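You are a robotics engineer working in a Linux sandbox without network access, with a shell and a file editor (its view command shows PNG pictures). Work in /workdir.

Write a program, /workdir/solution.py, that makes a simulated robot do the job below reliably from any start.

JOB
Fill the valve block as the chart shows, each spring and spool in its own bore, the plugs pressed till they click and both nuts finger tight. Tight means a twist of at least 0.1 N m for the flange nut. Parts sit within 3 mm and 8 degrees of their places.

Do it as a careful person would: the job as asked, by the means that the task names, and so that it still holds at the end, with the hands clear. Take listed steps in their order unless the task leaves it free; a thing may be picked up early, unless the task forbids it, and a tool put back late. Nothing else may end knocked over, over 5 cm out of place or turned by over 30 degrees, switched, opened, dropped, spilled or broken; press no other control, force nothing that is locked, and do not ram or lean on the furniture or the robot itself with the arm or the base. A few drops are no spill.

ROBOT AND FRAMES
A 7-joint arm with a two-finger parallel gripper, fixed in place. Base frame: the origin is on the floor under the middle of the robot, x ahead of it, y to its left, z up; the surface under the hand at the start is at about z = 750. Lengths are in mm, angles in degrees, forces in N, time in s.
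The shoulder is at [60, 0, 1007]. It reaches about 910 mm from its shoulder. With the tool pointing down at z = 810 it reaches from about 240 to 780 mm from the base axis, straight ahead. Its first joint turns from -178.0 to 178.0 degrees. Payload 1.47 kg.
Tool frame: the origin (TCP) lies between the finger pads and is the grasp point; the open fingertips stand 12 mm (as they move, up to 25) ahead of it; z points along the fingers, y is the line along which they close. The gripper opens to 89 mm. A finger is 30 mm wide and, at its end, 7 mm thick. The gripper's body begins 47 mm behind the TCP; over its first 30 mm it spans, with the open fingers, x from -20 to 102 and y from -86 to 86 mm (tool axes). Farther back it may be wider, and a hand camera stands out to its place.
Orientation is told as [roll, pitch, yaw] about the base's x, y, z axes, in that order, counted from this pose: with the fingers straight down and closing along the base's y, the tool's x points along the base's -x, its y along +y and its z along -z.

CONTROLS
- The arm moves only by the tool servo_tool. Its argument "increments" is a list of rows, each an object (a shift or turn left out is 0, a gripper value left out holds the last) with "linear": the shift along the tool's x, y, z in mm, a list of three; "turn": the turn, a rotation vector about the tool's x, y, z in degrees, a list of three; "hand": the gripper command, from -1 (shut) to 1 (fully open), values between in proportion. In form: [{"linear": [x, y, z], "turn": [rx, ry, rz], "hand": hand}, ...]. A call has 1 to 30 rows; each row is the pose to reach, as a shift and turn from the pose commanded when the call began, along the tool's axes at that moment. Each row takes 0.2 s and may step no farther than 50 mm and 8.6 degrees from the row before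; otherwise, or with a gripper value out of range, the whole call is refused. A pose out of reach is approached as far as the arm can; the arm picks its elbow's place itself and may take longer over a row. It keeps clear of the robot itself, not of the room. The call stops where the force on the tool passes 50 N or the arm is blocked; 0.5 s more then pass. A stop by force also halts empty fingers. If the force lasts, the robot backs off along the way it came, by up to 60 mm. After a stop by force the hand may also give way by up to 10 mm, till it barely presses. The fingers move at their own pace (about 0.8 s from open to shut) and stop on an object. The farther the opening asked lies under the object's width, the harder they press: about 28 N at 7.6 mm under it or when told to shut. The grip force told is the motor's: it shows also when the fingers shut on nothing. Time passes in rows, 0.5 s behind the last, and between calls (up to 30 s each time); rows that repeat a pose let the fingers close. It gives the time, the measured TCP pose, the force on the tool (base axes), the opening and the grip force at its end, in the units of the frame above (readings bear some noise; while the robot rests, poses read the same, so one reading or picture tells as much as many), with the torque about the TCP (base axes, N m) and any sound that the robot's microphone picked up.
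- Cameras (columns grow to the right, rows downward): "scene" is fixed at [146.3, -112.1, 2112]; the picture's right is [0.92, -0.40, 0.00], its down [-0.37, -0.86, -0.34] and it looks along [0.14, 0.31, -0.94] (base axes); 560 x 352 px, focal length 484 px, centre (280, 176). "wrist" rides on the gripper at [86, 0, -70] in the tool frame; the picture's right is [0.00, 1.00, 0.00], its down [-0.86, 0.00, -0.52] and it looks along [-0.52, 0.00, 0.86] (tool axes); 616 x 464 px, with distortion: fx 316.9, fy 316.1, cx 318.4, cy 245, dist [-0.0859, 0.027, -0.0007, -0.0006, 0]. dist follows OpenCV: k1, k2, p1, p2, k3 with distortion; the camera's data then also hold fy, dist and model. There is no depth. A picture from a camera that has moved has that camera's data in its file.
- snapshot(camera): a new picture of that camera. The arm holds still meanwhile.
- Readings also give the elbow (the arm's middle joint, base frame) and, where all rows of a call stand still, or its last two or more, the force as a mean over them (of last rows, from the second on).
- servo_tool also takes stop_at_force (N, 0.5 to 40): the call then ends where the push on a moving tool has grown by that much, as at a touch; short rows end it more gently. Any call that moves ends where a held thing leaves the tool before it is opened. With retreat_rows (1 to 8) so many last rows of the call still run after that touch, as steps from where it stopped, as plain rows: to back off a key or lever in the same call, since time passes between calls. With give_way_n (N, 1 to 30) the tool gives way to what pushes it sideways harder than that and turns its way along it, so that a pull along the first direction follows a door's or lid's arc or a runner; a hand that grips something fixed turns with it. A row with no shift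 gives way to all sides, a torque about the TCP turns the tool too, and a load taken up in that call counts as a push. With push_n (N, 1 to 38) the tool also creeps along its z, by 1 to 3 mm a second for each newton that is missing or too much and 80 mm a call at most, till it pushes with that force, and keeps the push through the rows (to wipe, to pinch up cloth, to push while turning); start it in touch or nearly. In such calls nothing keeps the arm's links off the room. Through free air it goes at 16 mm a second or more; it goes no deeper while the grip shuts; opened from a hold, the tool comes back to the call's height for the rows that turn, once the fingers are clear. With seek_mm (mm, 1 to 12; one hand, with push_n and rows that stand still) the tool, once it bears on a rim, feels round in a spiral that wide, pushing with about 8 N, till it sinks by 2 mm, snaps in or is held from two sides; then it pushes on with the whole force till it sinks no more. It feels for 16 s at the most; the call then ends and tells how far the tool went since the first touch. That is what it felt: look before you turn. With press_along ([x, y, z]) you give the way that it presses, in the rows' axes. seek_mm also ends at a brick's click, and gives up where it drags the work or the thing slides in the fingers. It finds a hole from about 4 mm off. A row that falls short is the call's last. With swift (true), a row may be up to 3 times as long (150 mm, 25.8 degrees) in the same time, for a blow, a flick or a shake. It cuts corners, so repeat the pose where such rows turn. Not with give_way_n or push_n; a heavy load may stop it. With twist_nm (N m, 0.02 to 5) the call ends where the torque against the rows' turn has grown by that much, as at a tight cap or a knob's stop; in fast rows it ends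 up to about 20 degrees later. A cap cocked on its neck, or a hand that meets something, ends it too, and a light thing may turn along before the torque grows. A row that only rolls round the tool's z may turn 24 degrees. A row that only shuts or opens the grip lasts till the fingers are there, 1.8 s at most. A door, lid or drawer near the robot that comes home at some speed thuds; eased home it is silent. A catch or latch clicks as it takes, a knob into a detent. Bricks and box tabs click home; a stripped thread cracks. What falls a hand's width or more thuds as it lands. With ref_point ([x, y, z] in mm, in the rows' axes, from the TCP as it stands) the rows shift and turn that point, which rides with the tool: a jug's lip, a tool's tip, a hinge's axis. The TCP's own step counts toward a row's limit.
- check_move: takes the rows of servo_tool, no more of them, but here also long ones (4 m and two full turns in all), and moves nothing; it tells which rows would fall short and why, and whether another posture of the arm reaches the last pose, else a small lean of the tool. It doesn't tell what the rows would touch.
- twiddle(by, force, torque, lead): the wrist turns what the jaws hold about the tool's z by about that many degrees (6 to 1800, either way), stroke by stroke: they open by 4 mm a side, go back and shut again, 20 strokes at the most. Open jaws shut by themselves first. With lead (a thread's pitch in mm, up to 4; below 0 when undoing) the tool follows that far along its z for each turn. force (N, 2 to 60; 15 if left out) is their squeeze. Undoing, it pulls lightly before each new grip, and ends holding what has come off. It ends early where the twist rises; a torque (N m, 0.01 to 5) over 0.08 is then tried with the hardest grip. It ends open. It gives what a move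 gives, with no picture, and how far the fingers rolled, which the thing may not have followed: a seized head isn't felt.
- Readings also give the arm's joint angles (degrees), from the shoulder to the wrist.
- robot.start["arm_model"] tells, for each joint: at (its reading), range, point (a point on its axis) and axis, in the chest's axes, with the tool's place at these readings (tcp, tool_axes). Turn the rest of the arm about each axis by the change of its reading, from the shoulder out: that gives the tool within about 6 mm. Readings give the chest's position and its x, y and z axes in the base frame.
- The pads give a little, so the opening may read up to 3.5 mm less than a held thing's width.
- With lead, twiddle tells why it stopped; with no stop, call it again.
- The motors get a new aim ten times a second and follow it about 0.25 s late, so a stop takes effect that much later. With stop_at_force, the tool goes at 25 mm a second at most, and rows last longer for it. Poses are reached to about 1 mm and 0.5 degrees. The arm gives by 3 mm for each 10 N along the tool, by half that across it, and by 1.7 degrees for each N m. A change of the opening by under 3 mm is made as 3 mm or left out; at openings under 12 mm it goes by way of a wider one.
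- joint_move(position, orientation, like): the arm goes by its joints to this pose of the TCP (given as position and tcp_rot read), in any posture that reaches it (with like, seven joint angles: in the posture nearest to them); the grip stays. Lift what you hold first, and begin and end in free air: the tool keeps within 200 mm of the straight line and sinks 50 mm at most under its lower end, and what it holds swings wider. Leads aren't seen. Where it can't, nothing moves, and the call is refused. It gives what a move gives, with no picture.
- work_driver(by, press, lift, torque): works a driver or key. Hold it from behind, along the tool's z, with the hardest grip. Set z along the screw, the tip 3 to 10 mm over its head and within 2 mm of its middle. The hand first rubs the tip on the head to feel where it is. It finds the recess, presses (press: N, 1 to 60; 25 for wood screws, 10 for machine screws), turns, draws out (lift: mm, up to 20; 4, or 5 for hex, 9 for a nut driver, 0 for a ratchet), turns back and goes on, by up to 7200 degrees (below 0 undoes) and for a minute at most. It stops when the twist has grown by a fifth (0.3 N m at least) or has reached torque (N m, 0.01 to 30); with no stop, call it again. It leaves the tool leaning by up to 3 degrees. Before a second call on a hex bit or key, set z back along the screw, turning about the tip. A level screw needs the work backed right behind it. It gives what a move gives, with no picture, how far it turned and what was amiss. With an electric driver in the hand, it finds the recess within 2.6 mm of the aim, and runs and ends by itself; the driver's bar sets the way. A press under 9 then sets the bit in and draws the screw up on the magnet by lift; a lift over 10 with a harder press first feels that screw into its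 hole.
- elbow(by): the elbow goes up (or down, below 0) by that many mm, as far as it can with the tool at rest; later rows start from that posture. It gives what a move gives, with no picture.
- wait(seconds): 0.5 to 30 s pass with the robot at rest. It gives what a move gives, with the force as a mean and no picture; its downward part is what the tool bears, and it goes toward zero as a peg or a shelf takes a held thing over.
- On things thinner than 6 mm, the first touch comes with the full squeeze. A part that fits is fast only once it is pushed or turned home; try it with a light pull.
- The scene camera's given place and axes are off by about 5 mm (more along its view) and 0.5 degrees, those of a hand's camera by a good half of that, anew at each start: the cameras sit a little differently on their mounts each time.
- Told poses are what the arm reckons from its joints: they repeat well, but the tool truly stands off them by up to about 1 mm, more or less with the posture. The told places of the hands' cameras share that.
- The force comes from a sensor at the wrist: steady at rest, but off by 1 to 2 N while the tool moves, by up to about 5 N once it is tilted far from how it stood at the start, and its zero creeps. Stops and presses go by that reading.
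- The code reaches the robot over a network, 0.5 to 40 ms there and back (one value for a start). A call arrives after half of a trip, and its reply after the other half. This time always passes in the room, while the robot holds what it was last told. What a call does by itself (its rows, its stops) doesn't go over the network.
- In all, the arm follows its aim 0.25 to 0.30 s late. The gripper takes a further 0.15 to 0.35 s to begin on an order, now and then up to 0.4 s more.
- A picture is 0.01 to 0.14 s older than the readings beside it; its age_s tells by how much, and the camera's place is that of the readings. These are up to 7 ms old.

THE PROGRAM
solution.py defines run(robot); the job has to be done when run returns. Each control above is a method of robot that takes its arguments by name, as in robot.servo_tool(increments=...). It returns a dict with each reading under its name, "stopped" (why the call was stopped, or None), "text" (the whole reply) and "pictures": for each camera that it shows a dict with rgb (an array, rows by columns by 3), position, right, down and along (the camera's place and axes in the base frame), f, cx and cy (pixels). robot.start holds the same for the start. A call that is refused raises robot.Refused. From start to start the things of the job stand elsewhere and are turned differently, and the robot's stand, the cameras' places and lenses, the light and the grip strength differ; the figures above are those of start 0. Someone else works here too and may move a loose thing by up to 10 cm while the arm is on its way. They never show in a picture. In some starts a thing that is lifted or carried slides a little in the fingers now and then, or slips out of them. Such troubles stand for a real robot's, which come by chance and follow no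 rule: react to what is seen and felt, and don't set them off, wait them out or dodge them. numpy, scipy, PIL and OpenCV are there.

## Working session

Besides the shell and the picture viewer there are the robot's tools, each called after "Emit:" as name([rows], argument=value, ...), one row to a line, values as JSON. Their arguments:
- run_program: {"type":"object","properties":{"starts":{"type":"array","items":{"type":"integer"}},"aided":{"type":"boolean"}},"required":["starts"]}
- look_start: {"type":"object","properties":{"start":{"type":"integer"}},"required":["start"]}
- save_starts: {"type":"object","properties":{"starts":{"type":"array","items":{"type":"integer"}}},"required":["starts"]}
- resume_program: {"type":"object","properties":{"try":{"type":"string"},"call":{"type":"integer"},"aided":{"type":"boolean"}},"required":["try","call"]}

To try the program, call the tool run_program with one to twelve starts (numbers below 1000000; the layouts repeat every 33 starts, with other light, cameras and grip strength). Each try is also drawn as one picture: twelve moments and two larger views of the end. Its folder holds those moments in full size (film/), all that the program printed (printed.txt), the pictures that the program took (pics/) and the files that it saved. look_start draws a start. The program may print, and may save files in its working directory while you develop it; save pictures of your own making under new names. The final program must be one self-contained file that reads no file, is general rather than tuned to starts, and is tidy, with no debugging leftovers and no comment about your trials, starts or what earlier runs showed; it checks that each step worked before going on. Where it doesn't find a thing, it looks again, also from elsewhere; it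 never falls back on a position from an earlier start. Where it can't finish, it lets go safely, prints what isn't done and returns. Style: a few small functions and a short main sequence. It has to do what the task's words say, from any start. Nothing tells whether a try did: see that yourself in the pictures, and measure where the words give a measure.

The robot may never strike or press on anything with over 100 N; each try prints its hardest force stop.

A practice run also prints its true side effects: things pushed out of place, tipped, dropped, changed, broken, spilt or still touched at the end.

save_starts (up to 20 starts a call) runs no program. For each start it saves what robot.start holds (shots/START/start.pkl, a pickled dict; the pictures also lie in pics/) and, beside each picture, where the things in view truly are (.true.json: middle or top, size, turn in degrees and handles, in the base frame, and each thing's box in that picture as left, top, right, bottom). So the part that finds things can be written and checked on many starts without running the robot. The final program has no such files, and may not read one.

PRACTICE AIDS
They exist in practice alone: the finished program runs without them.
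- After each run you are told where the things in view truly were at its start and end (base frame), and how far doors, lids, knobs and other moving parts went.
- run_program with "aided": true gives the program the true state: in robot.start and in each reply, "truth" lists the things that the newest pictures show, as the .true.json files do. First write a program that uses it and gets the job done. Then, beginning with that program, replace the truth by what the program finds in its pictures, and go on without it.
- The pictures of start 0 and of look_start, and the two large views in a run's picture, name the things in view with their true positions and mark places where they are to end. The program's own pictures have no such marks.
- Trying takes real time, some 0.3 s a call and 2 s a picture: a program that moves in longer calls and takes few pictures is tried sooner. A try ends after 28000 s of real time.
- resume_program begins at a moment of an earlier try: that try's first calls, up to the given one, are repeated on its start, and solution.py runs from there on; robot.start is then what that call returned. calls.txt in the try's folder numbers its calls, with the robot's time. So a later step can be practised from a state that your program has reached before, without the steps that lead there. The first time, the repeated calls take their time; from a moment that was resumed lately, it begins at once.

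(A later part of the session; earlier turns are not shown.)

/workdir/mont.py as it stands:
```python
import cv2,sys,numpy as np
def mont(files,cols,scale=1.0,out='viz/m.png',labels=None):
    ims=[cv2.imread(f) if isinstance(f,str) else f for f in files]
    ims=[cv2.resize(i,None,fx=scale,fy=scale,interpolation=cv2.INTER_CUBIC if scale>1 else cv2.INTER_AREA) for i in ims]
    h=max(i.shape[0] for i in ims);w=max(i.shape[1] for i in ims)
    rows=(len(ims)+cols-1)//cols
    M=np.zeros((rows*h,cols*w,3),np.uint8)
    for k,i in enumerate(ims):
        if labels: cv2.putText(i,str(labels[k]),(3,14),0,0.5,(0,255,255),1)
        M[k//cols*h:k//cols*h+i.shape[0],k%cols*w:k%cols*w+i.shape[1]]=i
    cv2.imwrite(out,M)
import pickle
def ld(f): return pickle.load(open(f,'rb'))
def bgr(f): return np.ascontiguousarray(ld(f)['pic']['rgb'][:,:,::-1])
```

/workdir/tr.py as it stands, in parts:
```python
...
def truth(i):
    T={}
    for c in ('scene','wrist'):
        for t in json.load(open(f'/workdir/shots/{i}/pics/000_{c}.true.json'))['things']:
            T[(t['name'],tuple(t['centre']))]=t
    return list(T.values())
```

View /workdir/viz/m.png

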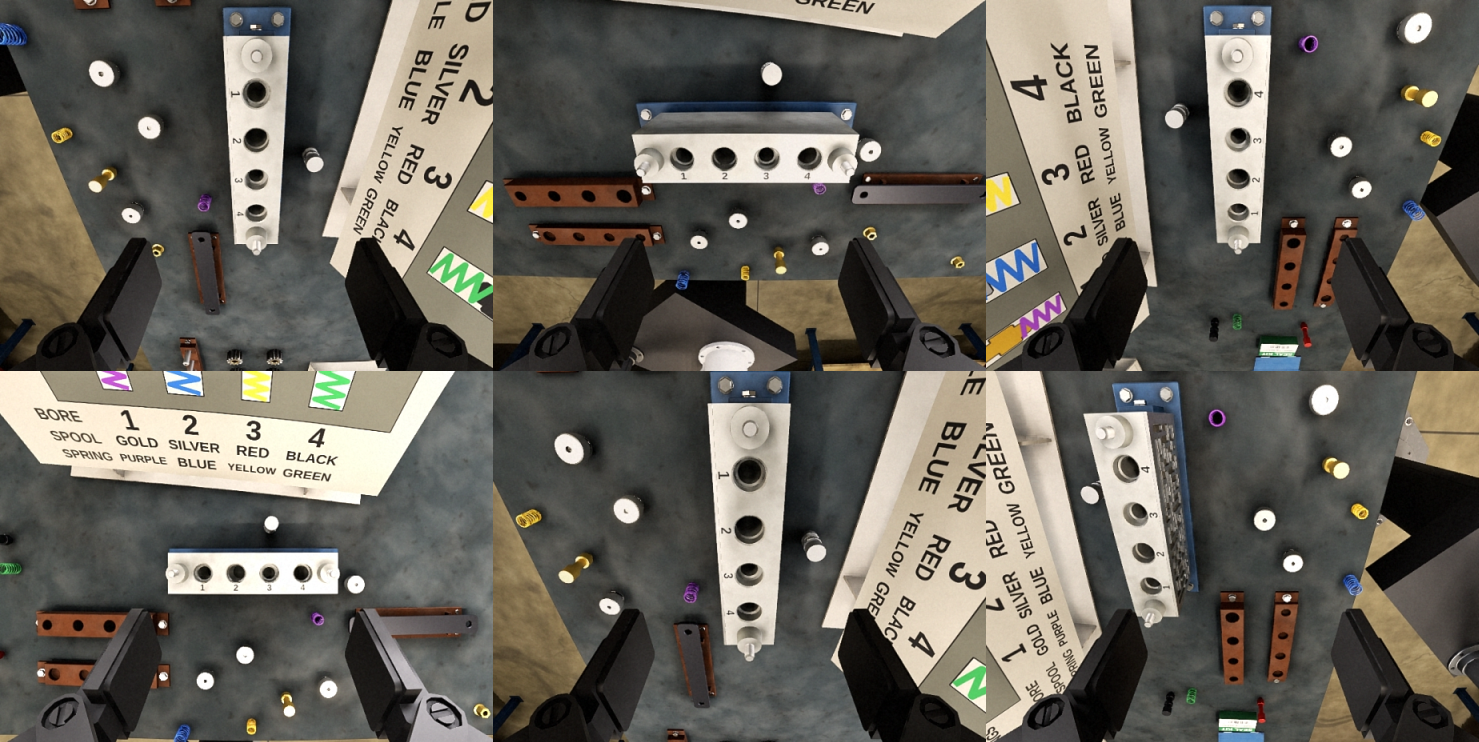

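```bash
cd /workdir; mkdir -p src
cat > src/a_geom.py <<'E'
"""Fills the valve block: springs, spools, plugs, retaining bar and nuts.

Lengths are in mm, angles in degrees, forces in N. Everything is located in the wrist camera's
pictures, by fitting the known shapes of the parts and fixtures to them.
"""
import copy
import itertools
from dataclasses import dataclass, field, replace

import cv2
import numpy as np
from scipy.ndimage import map_coordinates
from scipy.optimize import least_squares, minimize
from scipy.spatial.transform import Rotation

UP = np.array([0.0, 0.0, 1.0])
TABLE_Z = 750.0
TOOL_DOWN = np.diag([-1.0, 1.0, -1.0])
SHOULDER = np.array([60.0, 0.0, 1007.0])
CAMERA_AT = np.array([86.0, 0.0, -70.0])
CAMERA_SLANT = 31.2


class Trouble(Exception):
    """A step that could not be done."""


# ---------------------------------------------------------------- geometry

def unit(v):
    return v / np.linalg.norm(v, axis=-1, keepdims=True)


def turn(vector):
    """The rotation matrix of a rotation vector."""
    return Rotation.from_rotvec(vector, degrees=True).as_matrix()


def rotvec(matrix):
    return Rotation.from_matrix(matrix).as_rotvec(degrees=True)


def swing(a, b):
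    """The shortest rotation vector that turns direction a into direction b."""
    axis = np.cross(a, b)
    size = np.linalg.norm(axis)
    return axis / max(size, 1e-9) * np.degrees(np.arctan2(size, np.dot(a, b)))


def wrap(angle):
    return (angle + 180.0) % 360.0 - 180.0


def heading(angle):
    return np.array([np.cos(np.radians(angle)), np.sin(np.radians(angle)), 0.0])


def bearing(v):
    return np.degrees(np.arctan2(v[1], v[0]))


def tool_axes(camera_side, lean=0.0):
    """The tool with its camera toward a bearing, the fingers leaning out toward that side."""
    return turn(UP * (camera_side + 180.0)) @ turn([0.0, lean, 0.0]) @ TOOL_DOWN


@dataclass
class Pose:
    at: np.ndarray
    axes: np.ndarray

    def out(self, points):
        return np.asarray(points, float) @ self.axes.T + self.at

    def into(self, points):
        return (np.asarray(points, float) - self.at) @ self.axes

    def shifted(self, by):
        return Pose(self.at + by, self.axes)


def to_polar(pose):
    """Radius, bearing, height, lean (two numbers) and roll of a tool pose, seen from the shoulder."""
    arm = pose.at - SHOULDER
    axes = turn(-UP * bearing(arm)) @ pose.axes
    lean = swing(-UP, axes[:, 2])
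    roll = bearing(turn(-lean) @ axes[:, 0])
    return np.array([np.hypot(*arm[:2]), bearing(arm), pose.at[2], lean[0], lean[1], roll])


def from_polar(q):
    at = SHOULDER * [1, 1, 0] + q[0] * heading(q[1]) + q[2] * UP
    return Pose(at, turn(UP * q[1]) @ turn([q[3], q[4], 0.0]) @ tool_axes(q[5]))


# ---------------------------------------------------------------- pictures

class View:
    """A picture with its camera."""

    def __init__(self, picture):
        self.rgb = np.ascontiguousarray(picture["rgb"])
        self.camera = Pose(np.array(picture["position"], float),
                           np.array([picture["right"], picture["down"], picture["along"]], float).T)
        self.lens = np.array([[picture["f"], 0.0, picture["cx"]],
                              [0.0, picture.get("fy", picture["f"]), picture["cy"]], [0.0, 0.0, 1.0]])
        self.dist = np.array(picture.get("dist", np.zeros(5)), float)

    def remounted(self, error):
        """This view with its camera shifted and turned in its own axes."""
        view = copy.copy(self)
        view.camera = Pose(self.camera.out(error[:3]), self.camera.axes @ turn(error[3:]))
        return view

    def pixels(self, points):
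        q = self.camera.into(points)
        depth = np.maximum(q[..., 2], 1e-3)
        x, y = np.clip(q[..., 0] / depth, -3, 3), np.clip(q[..., 1] / depth, -3, 3)
        k1, k2, p1, p2, k3 = self.dist
        r2 = x * x + y * y
        gain = 1 + r2 * (k1 + r2 * (k2 + r2 * k3))
        u = x * gain + 2 * p1 * x * y + p2 * (r2 + 2 * x * x)
        v = y * gain + 2 * p2 * x * y + p1 * (r2 + 2 * y * y)
        return np.stack([self.lens[0, 0] * u + self.lens[0, 2], self.lens[1, 1] * v + self.lens[1, 2]], -1)

    def rays(self, pixels):
        flat = cv2.undistortPoints(np.asarray(pixels, float).reshape(-1, 1, 2), self.lens, self.dist)[:, 0]
        return unit(np.c_[flat, np.ones(len(flat))] @ self.camera.axes.T)

    def on_level(self, pixels, z):
        rays = self.rays(pixels)
        return self.camera.at + rays * ((z - self.camera.at[2]) / rays[:, 2:])

    def inside(self, pixels, rim=3):
        rows, columns = self.rgb.shape[:2]
        return np.all((pixels >= rim) & (pixels < [columns - rim, rows - rim]), -1)

    def sample(self, image, points):
        uv = self.pixels(points).astype(np.float32)
        return cv2.remap(image, uv[..., 0], uv[..., 1], cv2.INTER_LINEAR)


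def plane(frame, xs, ys, z=0.0):
    """A grid of points in a frame, rows along its y."""
    x, y = np.meshgrid(xs, ys)
    return frame.out(np.stack([x, y, np.full_like(x, z, float)], -1))

E
cat > src/b_block.py <<'E'

# ---------------------------------------------------------------- the valve block

BLOCK_HALF = np.array([92.3, 22.4])
BLOCK_HEIGHT = 84.0
BORE_X = (-54.0, -18.0, 18.0, 54.0)
BORE_MOUTH = 10.2
STUD_X = (-80.0, 80.0)
PILLAR_HEIGHT, STUD_HEIGHT = 12.0, 26.0


def spot_block(view):
    """The rough frame of the block's top, x along the bores and y away from the robot, or None."""
    step, count = 2.0, 900
    ticks = (np.arange(count) - count / 2) * step
    level = Pose(UP * (TABLE_Z + BLOCK_HEIGHT), np.eye(3))
    grey = view.sample(cv2.blur(view.rgb.min(2), (2, 2)), plane(level, ticks, ticks)).astype(np.float32)
    grey += np.random.default_rng(0).normal(0, 6, grey.shape).astype(np.float32)
    x, y = np.meshgrid(np.arange(-100, 101, step), np.arange(-28, 29, step))
    face = (abs(x) < BLOCK_HALF[0]) & (abs(y) < BLOCK_HALF[1])
    holes = np.min([np.hypot(x - b, y) for b in BORE_X], 0) < BORE_MOUTH
    pattern = cv2.blur((face & ~holes).astype(np.float32), (3, 3))
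    best = (0.0,)
    for angle in np.arange(0.0, 180.0, 3.0):
        spin = cv2.getRotationMatrix2D((count / 2, count / 2), angle, 1.0)
        match = cv2.matchTemplate(cv2.warpAffine(grey, spin, grey.shape), pattern, cv2.TM_CCOEFF_NORMED)
        _, score, _, corner = cv2.minMaxLoc(match)
        if score > best[0]:
            best = (score, angle, (np.add(corner, np.array(pattern.shape[::-1]) // 2) - count / 2) * step)
    print('DBG spot', round(best[0], 2))
    if best[0] < 0.72:
        return None
    axes = turn(UP * best[1])
    at = level.at + axes[:, :2] @ best[2]
    return Pose(at, axes if axes[:, 1] @ (at - SHOULDER) > 0 else axes @ turn(UP * 180.0))


def block_outline():
    """Points on the edges of the top face and of the bores, with normals toward the dark side."""
    edges = [((x, s * BLOCK_HALF[1], 0), (0, s, 0)) for x in range(-88, 89, 4) for s in (-1, 1)]
    edges += [((s * BLOCK_HALF[0], y, 0), (s, 0, 0)) for y in (-20, -18, -16, 16, 18, 20) for s in (-1, 1)]
    edges += [((x, 0, 0) + BORE_MOUTH * heading(a), -heading(a)) for x in BORE_X for a in range(0, 360, 15)]
    return np.array(edges, float).transpose(1, 0, 2)


def find_edges(view, points, normals, reach, sign=1.0, least=10.0):
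    """Where the picture darkens most across level edges: pixels, normals and which of them count."""
    grey = cv2.GaussianBlur(view.rgb.astype(np.float32).mean(2), (0, 0), 0.7) * sign
    at = view.pixels(points)
    along = unit(view.pixels(points + 0.1 * np.cross(normals, UP)) - at)
    across = view.pixels(points + 0.1 * normals) - at
    across = unit(across - along * np.sum(across * along, 1, keepdims=True))
    steps = np.arange(-reach, reach + 0.1, 0.2)
    probe = at[:, None] + steps[:, None] * across[:, None]
    fall = -np.gradient(map_coordinates(grey, [probe[..., 1], probe[..., 0]], mode="nearest"), 0.2, axis=1)
    peak = fall.argmax(1)
    good = (fall.max(1) > least) & (peak > 0) & (peak < len(steps) - 1) & view.inside(at)
    return at + steps[peak, None] * across, across, good


def fit_block(views, block, free_mount=False, reaches=(8, 4, 2, 2)):
    """Refines the block's frame, and the camera's mounting error; also gives the share of edges that fit."""
    points, normals = block_outline()
    firmness = np.repeat([0.1, 1.0], 3) * (1 if free_mount else 1000)

    def frame(x):
        return Pose(block.at + x[:3], turn(UP * x[3]) @ block.axes)

    def misfit(x):
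        model = frame(x).out(points + x[4] * normals)
        errors = [np.sum((view.remounted(x[5:]).pixels(model) - at) * across, 1)[good]
                  for view, (at, across, good) in zip(views, edges)]
        return np.concatenate(errors + [x[4:5], x[5:] * firmness])

    x = np.zeros(11)
    for reach in reaches:
        edges = [find_edges(view.remounted(x[5:]), frame(x).out(points), normals @ frame(x).axes.T, reach)
                 for view in views]
        x = least_squares(misfit, x, loss="soft_l1", f_scale=0.3).x
    return frame(x), x[5:], np.sum(abs(misfit(x)[:-7]) < 1.0) / (len(points) * len(views))

E
cat src/a_geom.py src/b_block.py > lib.py
python3 - <<'E' | paste - - -
from lib import *;from tr import *
import time
for i in range(0,36):
    s=pickle.load(open(f'shots/{i}/start.pkl','rb'))
    bar=[t for t in truth(i) if t['name']=='retaining bar'][0]
    B=Pose(np.array(bar['centre']),turn(UP*bar['yaw']))
    o=[];t=time.time()
    for c in ('scene','wrist'):
        b=spot_block(View(s['pictures'][c]))
        o.append(None if b is None else (B.into(b.at)[:2].round().tolist(),round(wrap(bearing(b.axes[:,0])-bar['yaw']))))
    print(i,o,round(time.time()-t,1))
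E
```

```text
DBG spot 1.0	DBG spot 0.86	0 [([-924.0, 283.0], 72), ([-225.0, 71.0], 0)] 1.7
DBG spot 0.91	DBG spot 0.61	1 [([-223.0, 77.0], 0), None] 1.6
DBG spot 0.91	DBG spot 0.89	2 [([-227.0, 79.0], 0), ([-229.0, 75.0], 0)] 1.6
DBG spot 0.98	DBG spot 1.0	3 [([-916.0, 218.0], 63), ([-986.0, 181.0], 9)] 1.6
DBG spot 1.0	DBG spot 0.92	4 [([-341.0, 616.0], 51), ([-223.0, 73.0], 0)] 1.6
DBG spot 1.0	DBG spot 1.0	5 [([-874.0, 212.0], 63), ([-584.0, 477.0], 51)] 1.5
DBG spot 1.0	DBG spot 0.61	6 [([-933.0, -268.0], 111), None] 1.6
DBG spot 0.93	DBG spot 0.81	7 [([-223.0, 73.0], 0), ([-225.0, 67.0], 0)] 1.6
DBG spot 1.0	DBG spot 1.0	8 [([-944.0, 241.0], 63), ([-810.0, 401.0], 72)] 1.6
DBG spot 0.92	DBG spot 0.65	9 [([-227.0, 83.0], 0), None] 1.7
DBG spot 0.76	DBG spot 0.61	10 [([-233.0, 71.0], 0), None] 1.8
DBG spot 0.91	DBG spot 0.7	11 [([-229.0, 85.0], 0), None] 1.6
DBG spot 1.0	DBG spot 0.84	12 [([-1096.0, -383.0], 54), ([-1059.0, 3.0], 99)] 1.6
DBG spot 1.0	DBG spot 1.0	13 [([-546.0, 360.0], 69), ([-346.0, 545.0], 60)] 1.6
DBG spot 0.98	DBG spot 0.66	14 [([-564.0, 473.0], 57), None] 1.6
DBG spot 0.9	DBG spot 0.79	15 [([-221.0, 73.0], 0), ([-223.0, 77.0], 0)] 1.6
DBG spot 1.0	DBG spot 0.85	16 [([-1041.0, 30.0], 81), ([-225.0, 71.0], 0)] 1.7
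DBG spot 1.0	DBG spot 1.0	17 [([-655.0, 441.0], 60), ([-628.0, 444.0], 54)] 1.6
DBG spot 1.0	DBG spot 0.61	18 [([-883.0, 293.0], 69), None] 1.7
DBG spot 1.0	DBG spot 0.61	19 [([-639.0, 425.0], 54), None] 1.6
DBG spot 0.97	DBG spot 0.68	20 [([937.0, -271.0], -30), None] 1.6
DBG spot 1.0	DBG spot 1.0	21 [([-430.0, 635.0], 54), ([-610.0, 506.0], 69)] 1.7
DBG spot 1.0	DBG spot 0.89	22 [([-1136.0, -1191.0], 81), ([-229.0, 75.0], 0)] 1.7
DBG spot 0.98	DBG spot 0.92	23 [([-817.0, 27.0], 102), ([-225.0, 73.0], 0)] 1.6
DBG spot 1.0	DBG spot 0.95	24 [([-1471.0, -855.0], 63), ([-560.0, 607.0], 51)] 1.6
DBG spot 1.0	DBG spot 1.0	25 [([-1186.0, -1207.0], 81), ([-667.0, 577.0], 54)] 1.7
DBG spot 1.0	DBG spot 0.61	26 [([-693.0, 454.0], 69), None] 1.6
DBG spot 0.92	DBG spot 0.87	27 [([-213.0, 69.0], 0), ([-225.0, 77.0], 0)] 1.7
DBG spot 0.88	DBG spot 0.88	28 [([-229.0, 75.0], 0), ([-225.0, 73.0], 0)] 1.6
DBG spot 1.0	DBG spot 0.79	29 [([1008.0, -351.0], -129), ([-227.0, 77.0], 0)] 1.5
DBG spot 1.0	DBG spot 0.88	30 [([-1256.0, 48.0], 96), ([-225.0, 77.0], 0)] 1.7
DBG spot 1.0	DBG spot 0.63	31 [([-921.0, 322.0], 69), None] 1.6
DBG spot 0.94	DBG spot 1.0	32 [([-227.0, 81.0], 0), ([-832.0, 371.0], 72)] 1.6
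DBG spot 1.0	DBG spot 1.0	33 [([-627.0, 559.0], 60), ([-723.0, 475.0], 69)] 1.6
DBG spot 0.91	DBG spot 1.0	34 [([-229.0, 85.0], 0), ([-745.0, 533.0], 57)] 1.7
DBG spot 1.0	DBG spot 0.65	35 [([698.0, -154.0], -108), None] 1.6
```

```bash
cd /workdir; python3 - <<'E'
s=open('src/b_block.py').read()
s=s.replace("""    grey += np.random.default_rng(0).normal(0, 6, grey.shape).astype(np.float32)
""","""    grain = np.random.default_rng(0).normal(0, 6, grey.shape).astype(np.float32)
""").replace("cv2.warpAffine(grey, spin, grey.shape), pattern","cv2.warpAffine(grey, spin, grey.shape) + grain, pattern").replace("    print('DBG spot', round(best[0], 2))\n","")
open('src/b_block.py','w').write(s)
E
cat > src/c_arm.py <<'E'

# ---------------------------------------------------------------- the arm

OPEN = 88.8


def tip_ahead(gap):
    """How far the fingertips stand ahead of the TCP at this opening."""
    return np.interp(gap, [0, 14, 22, 31, 44, 67, 89], [24.3, 24.8, 24.7, 24.4, 23.2, 19.3, 11.9])


def can_reach(pose):
    """Whether the wrist centre is within the arm's reach, and the roll clear of the last joint's ends."""
    flange = pose.at - 247.0 * pose.axes[:, 2] - SHOULDER
    along = flange @ pose.axes[:, 2]
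    aside = np.sqrt(max(flange @ flange - along ** 2, 0.0))
    polar = to_polar(pose)
    return np.hypot(along, aside - 76.0) < 636.0 and polar[0] > 215.0 and abs(polar[5]) < 155.0


class Arm:
    """The robot, moved by absolute tool poses."""

    def __init__(self, robot):
        self.robot = robot
        self.mount_error = np.zeros(6)
        self.reading = robot.start
        self.aim = self.pose

    @property
    def pose(self):
        spin = Rotation.from_euler("xyz", self.reading["tcp_rot"], degrees=True).as_matrix()
        return Pose(np.array(self.reading["position"], float), spin @ TOOL_DOWN)

    @property
    def gap(self):
        return self.reading["finger_gap"]

    @property
    def force(self):
        return np.array(self.reading.get("mean force", self.reading["wrist_force"]))

    def rows(self, poses):
        return [{"linear": self.aim.into(p.at).tolist(), "turn": rotvec(self.aim.axes.T @ p.axes).tolist()}
                for p in poses]

    def note(self, reading):
        """Takes over the reply of a call after which only the readings tell where the tool is."""
        self.reading = reading
        self.aim = self.pose
        return reading

    def follow(self, poses, gap=None, **options):
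        """Runs through the poses, one to a row. Tells whether it got to the last."""
        for first in range(0, len(poses), 30):
            rows = self.rows(poses[first:first + 30])
            if gap is not None:
                rows = [dict(row, hand=float(np.clip(2 * gap / OPEN - 1, -1, 1))) for row in rows]
            self.reading = self.robot.servo_tool(increments=rows, **options)
            self.aim = poses[first + len(rows) - 1]
            if self.reading["stopped"] or np.linalg.norm(self.aim.at - self.pose.at) > 4.0:
                self.aim = self.pose
                return False
        return True

    def line(self, goal, step=30.0, **options):
        shift, spin = goal.at - self.aim.at, rotvec(goal.axes @ self.aim.axes.T)
        count = int(max(np.linalg.norm(shift) / step, np.linalg.norm(spin) / 7.0)) + 1
        return self.follow([Pose(self.aim.at + shift * t, turn(spin * t) @ self.aim.axes)
                            for t in np.arange(1, count + 1) / count], **options)

    def polar(self):
        """The aim's polar numbers, the roll counted the way that the last joint is wound."""
        q = to_polar(self.aim)
        wound = self.reading["joint angles"][6]
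        if abs(q[5]) > 110.0 and q[5] * wound > 0:
            q[5] -= 360.0 * np.sign(q[5])
        return q

    def grip(self, gap):
        self.follow([self.aim] * 4, gap=gap)

    def rest(self, seconds=0.5):
        self.reading = self.robot.wait(seconds=seconds)

    def look(self):
        self.rest()
        view = View(self.robot.snapshot(camera="wrist")["pictures"]["wrist"]).remounted(self.mount_error)
        view.tool, view.gap = self.pose, self.gap
        return view


def arc(start, end):
    """Tool poses, a row apart, that go round the shoulder between two sets of polar numbers."""
    change = end - start
    length = np.linalg.norm(change[:3] * [1.0, np.radians(max(start[0], end[0])), 1.0])
    spin = abs(change[1] + change[5]) + np.linalg.norm(change[3:5]) + abs(change[1]) * 0.5
    count = int(max(length / 42.0, spin / 8.0)) + 1
    return [from_polar(start + change * t) for t in np.arange(1, count + 1) / count]


def camera_pose(target, distance, camera_side, slant=0.0):
    """The tool pose whose camera sees the target from this far, slanting in from its side."""
    axes = tool_axes(camera_side, CAMERA_SLANT - slant)
    along = turn([0.0, -CAMERA_SLANT, 0.0]) @ UP
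    return Pose(target - axes @ (CAMERA_AT + distance * along), axes)

E
sed -i 's/return turn(UP \* (camera_side + 180.0)) @ turn(\[0.0, lean, 0.0\]) @ TOOL_DOWN/return turn(UP * (camera_side + 180.0)) @ turn([0.0, lean, 0.0]) @ TOOL_DOWN/' src/a_geom.py
cat > exp3.py <<'E'
import pickle,time
def go(arm,pose,**kw):
    ok=arm.follow(arc(arm.polar(),to_polar(pose)),**kw)
    if not ok: print('short',arm.reading['text'],pose.at)
def run(robot):
    arm=Arm(robot);t0=time.time()
    block=spot_block(View(robot.start['pictures']['scene']))
    az=bearing(arm.pose.at-SHOULDER)
    for a in (30,-20,80):
        if block is not None: break
        go(arm,camera_pose(SHOULDER*[1,1,0]+500*heading(a)+UP*750,480,a))
        block=spot_block(arm.look())
    q=arm.polar();q[0]=min(q[0],420);q[5]=0;q[2]=1080
    arm.follow(arc(arm.polar(),q))
    back=bearing(block.axes[:,1])
    go(arm,camera_pose(block.at,280,back))
    v=[arm.look()]
    block=spot_block(v[0])
    block,_,qual=fit_block(v,block);print(block.at,bearing(block.axes[:,0]),qual)
    for s in (-90,90):
        go(arm,Pose(block.at+UP*115,tool_axes(back+s)));v.append(arm.look())
    block,m,qual=fit_block(v,block,True,(12,8,4,2,2));print(block.at,bearing(block.axes[:,0]),m,qual)
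    arm.mount_error=m
    v=[x.remounted(m) for x in v]
    for k in range(4):
        goal=Pose(block.at+UP*(100-k*3)+[k*2,0,0],tool_axes(back+90))
        arm.line(goal);o=[]
        for j in range(3):
            o.append(np.r_[arm.pose.at-goal.at,rotvec(arm.pose.axes@goal.axes.T)].round(1).tolist())
            arm.line(Pose(arm.aim.at+goal.at-arm.pose.at,arm.aim.axes))
        print(o)
    arm.line(arm.aim.shifted(UP*60))
    for u,w in ((100,-110),(330,-90),(300,70),(90,70),(-110,70),(-320,70),(-330,-100),(-120,-110)):
        t=block.out([u,w,-BLOCK_HEIGHT]);r=t-SHOULDER;n=np.hypot(*r[:2])
        t=t-heading(bearing(r))*max(n-780,0)
        go(arm,camera_pose(t,335,bearing(r)))
        v.append(arm.look())
    print(arm.reading['time'],time.time()-t0)
    pickle.dump(dict(views=[x.__dict__|{'camera':x.camera.__dict__,'tool':x.tool.__dict__} for x in v],block=block.__dict__,m=m,truth=arm.reading.get('truth')),open('survey.pkl','wb'))
E
cat src/a_geom.py src/b_block.py src/c_arm.py exp3.py > solution.py
```

```text
(no output)
```

Emit:
run_program(starts=[3,12,23], aided=true)

```text
start 3: the program ran to its end; ended at 58 s after 51 calls; force stops 0; side effects: none; picture: runs/006_start3/film.png
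truly, at the start (base frame, mm): purple spring middle [338.0, 298.0, 761.0], turned -93.0 degrees; gold spool middle [413.0, 482.0, 771.0], turned 67.0 degrees; blue spring middle [401.0, 525.0, 763.0], turned 10.0 degrees; silver spool middle [568.0, 250.0, 769.0], turned 83.0 degrees; yellow spring middle [472.0, 227.0, 760.0], turned 166.0 degrees; red spool middle [389.0, 301.0, 772.0], turned -67.0 degrees; green spring middle [334.0, 576.0, 762.0], turned -169.0 degrees; black spool middle [495.0, 366.0, 758.0], turned 136.0 degrees; retaining bar middle [672.0, 156.0, 764.0], turned -45.0 degrees; bore plug middle [407.0, 360.0, 760.0], turned -114.0 degrees; bore plug middle [493.0, 120.0, 760.0], turned 139.0 degrees; bore plug middle [744.0, 221.0, 760.0], turned 123.0 degrees; bore plug middle [818.0, 180.0, 760.0], turned -23.0 degrees; flange nut middle [688.0, -37.0, 755.0], turned -26.0 degrees; flange nut middle [512.0, 262.0, 755.0], turned -72.0 degrees; seal kit middle [191.0, 629.0, 759.0], turned 41.0 degrees
truly, at the end (base frame, mm): purple spring middle [338.0, 298.0, 761.0], turned -93.0 degrees; gold spool middle [413.0, 482.0, 771.0], turned 67.0 degrees; blue spring middle [401.0, 525.0, 763.0], turned 10.0 degrees; silver spool middle [568.0, 250.0, 769.0], turned 83.0 degrees; yellow spring middle [472.0, 227.0, 760.0], turned 166.0 degrees; red spool middle [389.0, 301.0, 772.0], turned -67.0 degrees; green spring middle [334.0, 576.0, 762.0], turned -169.0 degrees; black spool middle [495.0, 366.0, 758.0], turned 136.0 degrees; retaining bar middle [672.0, 156.0, 764.0], turned -45.0 degrees; bore plug middle [407.0, 360.0, 760.0], turned -114.0 degrees; bore plug middle [493.0, 120.0, 760.0], turned 139.0 degrees; bore plug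 middle [744.0, 221.0, 760.0], turned 123.0 degrees; bore plug middle [818.0, 180.0, 760.0], turned -23.0 degrees; flange nut middle [688.0, -37.0, 755.0], turned -26.0 degrees; flange nut middle [512.0, 262.0, 755.0], turned -72.0 degrees; valve chart middle [605.0, 580.0, 908.0], turned -47.0 degrees
truly, parts that move: blue mailer right inner wall turns from 90 (shut) to 0 (open) degrees: 0 at the start, 0 to 0 on the way, 0 at the end
[565.32135973 369.25114311 836.02028205] -45.14361103002311 0.8737373737373737
[565.61855858 367.85233876 833.00456696] -44.48500373897 [ 0.24620823  0.75831261  2.41332018 -0.01927924  0.18442232 -0.64330078] 0.8905723905723906
[[-0.3, -0.6, 0.4, 0.1, -0.2, -0.2], [0.3, 0.1, -0.2, 0.1, -0.2, -0.2], [0.3, 0.0, -0.3, 0.1, -0.2, -0.2]]
[[0.5, -0.3, 0.4, 0.1, -0.2, -0.2], [-0.5, 0.2, 0.2, 0.1, -0.2, -0.2], [-0.6, 0.2, -0.9, 0.1, -0.2, -0.2]]
[[-0.3, -0.8, -0.4, -0.0, -0.1, -0.2], [-0.0, 0.8, -0.0, 0.1, -0.2, -0.2], [-0.2, -0.5, 0.4, 0.1, -0.2, -0.2]]
[[0.3, -0.2, -0.1, -0.0, -0.1, -0.2], [-0.5, 0.0, -0.0, 0.1, -0.2, -0.2], [0.6, -0.3, -0.0, 0.1, -0.2, -0.2]]
57.8 47.74113440513611

start 12: the program ran to its end; ended at 58 s after 51 calls; force stops 0; side effects: none; picture: runs/006_start12/film.png
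truly, at the start (base frame, mm): purple spring middle [448.0, 425.0, 757.0], turned 121.0 degrees; gold spool middle [491.0, 504.0, 771.0], turned -123.0 degrees; blue spring middle [639.0, 116.0, 763.0], turned -141.0 degrees; silver spool middle [642.0, 338.0, 769.0], turned -22.0 degrees; yellow spring middle [630.0, 443.0, 760.0], turned -8.0 degrees; red spool middle [432.0, 510.0, 772.0], turned 99.0 degrees; green spring middle [489.0, 124.0, 762.0], turned 42.0 degrees; black spool middle [447.0, 355.0, 758.0], turned -90.0 degrees; retaining bar middle [485.0, -115.0, 764.0], turned -90.0 degrees; bore plug middle [390.0, 176.0, 760.0], turned -151.0 degrees; bore plug middle [576.0, -125.0, 760.0], turned 117.0 degrees; bore plug middle [419.0, 81.0, 760.0], turned 42.0 degrees; bore plug middle [625.0, -8.0, 760.0], turned 37.0 degrees; flange nut middle [437.0, 154.0, 755.0], turned -144.0 degrees; flange nut middle [516.0, 67.0, 755.0], turned 27.0 degrees; seal kit middle [480.0, 560.0, 759.0], turned -4.0 degrees
truly, at the end (base frame, mm): purple spring middle [448.0, 425.0, 757.0], turned 121.0 degrees; gold spool middle [491.0, 504.0, 771.0], turned -123.0 degrees; blue spring middle [639.0, 116.0, 763.0], turned -141.0 degrees; silver spool middle [642.0, 338.0, 769.0], turned -22.0 degrees; yellow spring middle [630.0, 443.0, 760.0], turned -8.0 degrees; red spool middle [432.0, 510.0, 772.0], turned 99.0 degrees; green spring middle [489.0, 124.0, 762.0], turned 42.0 degrees; black spool middle [447.0, 355.0, 758.0], turned -90.0 degrees; retaining bar middle [485.0, -115.0, 764.0], turned -90.0 degrees; bore plug middle [390.0, 176.0, 760.0], turned -151.0 degrees; bore plug middle [576.0, -125.0, 760.0], turned 117.0 degrees; bore plug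 middle [419.0, 81.0, 760.0], turned 42.0 degrees; bore plug middle [625.0, -8.0, 760.0], turned 37.0 degrees; flange nut middle [437.0, 154.0, 755.0], turned -144.0 degrees; flange nut middle [516.0, 67.0, 755.0], turned 27.0 degrees; valve chart middle [785.0, 64.0, 908.0], turned -92.0 degrees
[558.54552006 111.50694277 831.637928  ] -89.78154016491132 0.9797979797979798
[559.91037357 110.35597951 832.26361235] -89.72978650641346 [ 0.63270245 -1.28046593 -1.3912996   0.02219587  0.09772658 -0.06058403] 0.9276094276094277
[[0.1, 0.2, 0.1, -0.1, -0.2, 0.0], [-0.2, 0.3, -0.1, -0.1, -0.2, 0.0], [0.2, -0.7, 0.3, -0.1, -0.2, 0.0]]
[[0.4, 0.2, 0.1, -0.1, -0.2, 0.0], [-0.7, -0.2, 0.0, -0.1, -0.2, 0.0], [0.2, 0.3, -0.2, -0.1, -0.2, 0.0]]
[[0.6, -0.4, 0.2, -0.1, -0.2, 0.0], [-0.9, 0.5, 0.1, -0.1, -0.2, 0.0], [0.7, -0.3, 0.2, -0.1, -0.2, 0.0]]
[[0.4, 0.0, 0.7, -0.1, -0.2, 0.0], [0.2, 0.0, 0.3, -0.1, -0.2, 0.0], [-0.7, -0.4, -1.0, -0.1, -0.2, 0.0]]
58.0 48.368207931518555

start 23: the program ran to its end; ended at 59 s after 51 calls; force stops 0; side effects: none; picture: runs/006_start23/film.png
truly, at the start (base frame, mm): purple spring middle [405.0, 592.0, 761.0], turned 147.0 degrees; gold spool middle [536.0, 438.0, 771.0], turned -147.0 degrees; blue spring middle [599.0, 537.0, 763.0], turned 59.0 degrees; silver spool middle [422.0, 461.0, 769.0], turned 62.0 degrees; yellow spring middle [492.0, 441.0, 760.0], turned -28.0 degrees; red spool middle [670.0, 595.0, 772.0], turned 79.0 degrees; green spring middle [388.0, 344.0, 762.0], turned -73.0 degrees; black spool middle [546.0, 701.0, 758.0], turned -180.0 degrees; retaining bar middle [535.0, 135.0, 764.0], turned -90.0 degrees; bore plug middle [541.0, 392.0, 760.0], turned 156.0 degrees; bore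 plug middle [626.0, 129.0, 760.0], turned -26.0 degrees; bore plug middle [427.0, 142.0, 760.0], turned 6.0 degrees; bore plug middle [718.0, 33.0, 760.0], turned -62.0 degrees; flange nut middle [480.0, 4.0, 755.0], turned -171.0 degrees; flange nut middle [535.0, 297.0, 755.0], turned -48.0 degrees; valve chart middle [817.0, 336.0, 908.0], turned -94.0 degrees
truly, at the end (base frame, mm): purple spring middle [405.0, 592.0, 761.0], turned 147.0 degrees; gold spool middle [536.0, 438.0, 771.0], turned -147.0 degrees; blue spring middle [599.0, 537.0, 763.0], turned 59.0 degrees; silver spool middle [422.0, 461.0, 769.0], turned 62.0 degrees; yellow spring middle [492.0, 441.0, 760.0], turned -28.0 degrees; red spool middle [670.0, 595.0, 772.0], turned 79.0 degrees; green spring middle [388.0, 344.0, 762.0], turned -73.0 degrees; black spool middle [546.0, 701.0, 758.0], turned -180.0 degrees; retaining bar middle [535.0, 135.0, 764.0], turned -90.0 degrees; bore plug middle [541.0, 392.0, 760.0], turned 156.0 degrees; bore plug middle [626.0, 129.0, 760.0], turned -26.0 degrees; bore plug middle [427.0, 142.0, 760.0], turned 6.0 degrees; bore plug middle [718.0, 33.0, 760.0], turned -62.0 degrees; flange nut middle [480.0, 4.0, 755.0], turned -171.0 degrees; valve chart middle [817.0, 336.0, 908.0], turned -94.0 degrees; seal kit middle [530.0, 810.0, 759.0], turned -4.0 degrees
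truly, parts that move: blue mailer right inner wall turns from 90 (shut) to 0 (open) degrees: 0 at the start, 0 to 0 on the way, 0 at the end; blue mailer right wall top turns from 90 (shut) to 0 (open) degrees: 0 at the start, 0 to 0 on the way, 0 at the end; blue mailer right outer wall turns from 90 (shut) to 0 (open) degrees: -0 at the start, -0 to -0 on the way, -0 at the end; blue mailer right front ear turns from 90 (shut) to 0 (open) degrees: -0 at the start, -0 to -0 on the way, -0 at the end
[610.81069396 361.00378888 828.06808461] -89.82152961473183 0.98989898989899
[609.75782307 361.01508698 832.28873076] -90.06804567502634 [ 0.71256404  2.27952128 -4.82976148  0.23769965 -0.13098475  0.23222282] 0.9292929292929293
[[0.6, -0.3, 0.5, 0.0, 0.1, -0.2], [0.3, -0.1, 0.1, 0.0, 0.2, -0.1], [-0.7, -0.5, -1.0, 0.0, 0.2, -0.1]]
[[0.6, -0.1, -0.3, 0.0, 0.2, -0.1], [-0.1, -0.3, 0.0, 0.0, 0.1, -0.2], [-0.1, -0.2, 0.0, 0.0, 0.2, -0.1]]
[[0.5, -0.3, 0.2, 0.0, 0.2, -0.1], [0.4, -0.3, 0.2, 0.0, 0.2, -0.1], [-0.7, 1.0, 0.2, 0.0, 0.2, -0.1]]
[[0.8, -0.2, -0.4, 0.0, 0.2, -0.1], [-0.4, -0.0, 1.0, 0.0, 0.2, -0.1], [0.5, 0.1, 0.0, 0.0, 0.2, -0.2]]
58.9 48.330222845077515
```

```bash
cd /workdir; for d in $(ls -d runs/*/ | tail -3); do echo $d; cat ${d}printed.txt; done
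```

```text
runs/006_start12/
[558.54552006 111.50694277 831.637928  ] -89.78154016491132 0.9797979797979798
[559.91037357 110.35597951 832.26361235] -89.72978650641346 [ 0.63270245 -1.28046593 -1.3912996   0.02219587  0.09772658 -0.06058403] 0.9276094276094277
[[0.1, 0.2, 0.1, -0.1, -0.2, 0.0], [-0.2, 0.3, -0.1, -0.1, -0.2, 0.0], [0.2, -0.7, 0.3, -0.1, -0.2, 0.0]]
[[0.4, 0.2, 0.1, -0.1, -0.2, 0.0], [-0.7, -0.2, 0.0, -0.1, -0.2, 0.0], [0.2, 0.3, -0.2, -0.1, -0.2, 0.0]]
[[0.6, -0.4, 0.2, -0.1, -0.2, 0.0], [-0.9, 0.5, 0.1, -0.1, -0.2, 0.0], [0.7, -0.3, 0.2, -0.1, -0.2, 0.0]]
[[0.4, 0.0, 0.7, -0.1, -0.2, 0.0], [0.2, 0.0, 0.3, -0.1, -0.2, 0.0], [-0.7, -0.4, -1.0, -0.1, -0.2, 0.0]]
58.0 48.368207931518555
runs/006_start23/
[610.81069396 361.00378888 828.06808461] -89.82152961473183 0.98989898989899
[609.75782307 361.01508698 832.28873076] -90.06804567502634 [ 0.71256404  2.27952128 -4.82976148  0.23769965 -0.13098475  0.23222282] 0.9292929292929293
[[0.6, -0.3, 0.5, 0.0, 0.1, -0.2], [0.3, -0.1, 0.1, 0.0, 0.2, -0.1], [-0.7, -0.5, -1.0, 0.0, 0.2, -0.1]]
[[0.6, -0.1, -0.3, 0.0, 0.2, -0.1], [-0.1, -0.3, 0.0, 0.0, 0.1, -0.2], [-0.1, -0.2, 0.0, 0.0, 0.2, -0.1]]
[[0.5, -0.3, 0.2, 0.0, 0.2, -0.1], [0.4, -0.3, 0.2, 0.0, 0.2, -0.1], [-0.7, 1.0, 0.2, 0.0, 0.2, -0.1]]
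[[0.8, -0.2, -0.4, 0.0, 0.2, -0.1], [-0.4, -0.0, 1.0, 0.0, 0.2, -0.1], [0.5, 0.1, 0.0, 0.0, 0.2, -0.2]]
58.9 48.330222845077515
runs/006_start3/
[565.32135973 369.25114311 836.02028205] -45.14361103002311 0.8737373737373737
[565.61855858 367.85233876 833.00456696] -44.48500373897 [ 0.24620823  0.75831261  2.41332018 -0.01927924  0.18442232 -0.64330078] 0.8905723905723906
[[-0.3, -0.6, 0.4, 0.1, -0.2, -0.2], [0.3, 0.1, -0.2, 0.1, -0.2, -0.2], [0.3, 0.0, -0.3, 0.1, -0.2, -0.2]]
[[0.5, -0.3, 0.4, 0.1, -0.2, -0.2], [-0.5, 0.2, 0.2, 0.1, -0.2, -0.2], [-0.6, 0.2, -0.9, 0.1, -0.2, -0.2]]
[[-0.3, -0.8, -0.4, -0.0, -0.1, -0.2], [-0.0, 0.8, -0.0, 0.1, -0.2, -0.2], [-0.2, -0.5, 0.4, 0.1, -0.2, -0.2]]
[[0.3, -0.2, -0.1, -0.0, -0.1, -0.2], [-0.5, 0.0, -0.0, 0.1, -0.2, -0.2], [0.6, -0.3, -0.0, 0.1, -0.2, -0.2]]
57.8 47.74113440513611
```

```bash
cd /workdir; cat > dev.py <<'E'
import pickle,numpy as np,cv2,glob
from lib import *
from mont import mont
np.set_printoptions(precision=2,suppress=True,linewidth=200)
def mkview(d):
    v=View.__new__(View);v.__dict__.update(d);v.camera=Pose(**d['camera']);v.tool=Pose(**d['tool']);return v
def survey(path):
    s=pickle.load(open(path,'rb'));return [mkview(d) for d in s['views']],Pose(**s['block']),s['truth']
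def B(im): return np.ascontiguousarray(im[:,:,::-1])
E
cat src/a_geom.py src/b_block.py src/c_arm.py > lib.py
python3 -c "
from dev import *
V,b,T=survey('runs/006_start12/survey.pkl')
mont([B(v.rgb) for v in V[3:]]+[B(V[0].rgb)],3,1)
"
```

```text
(no output)
```

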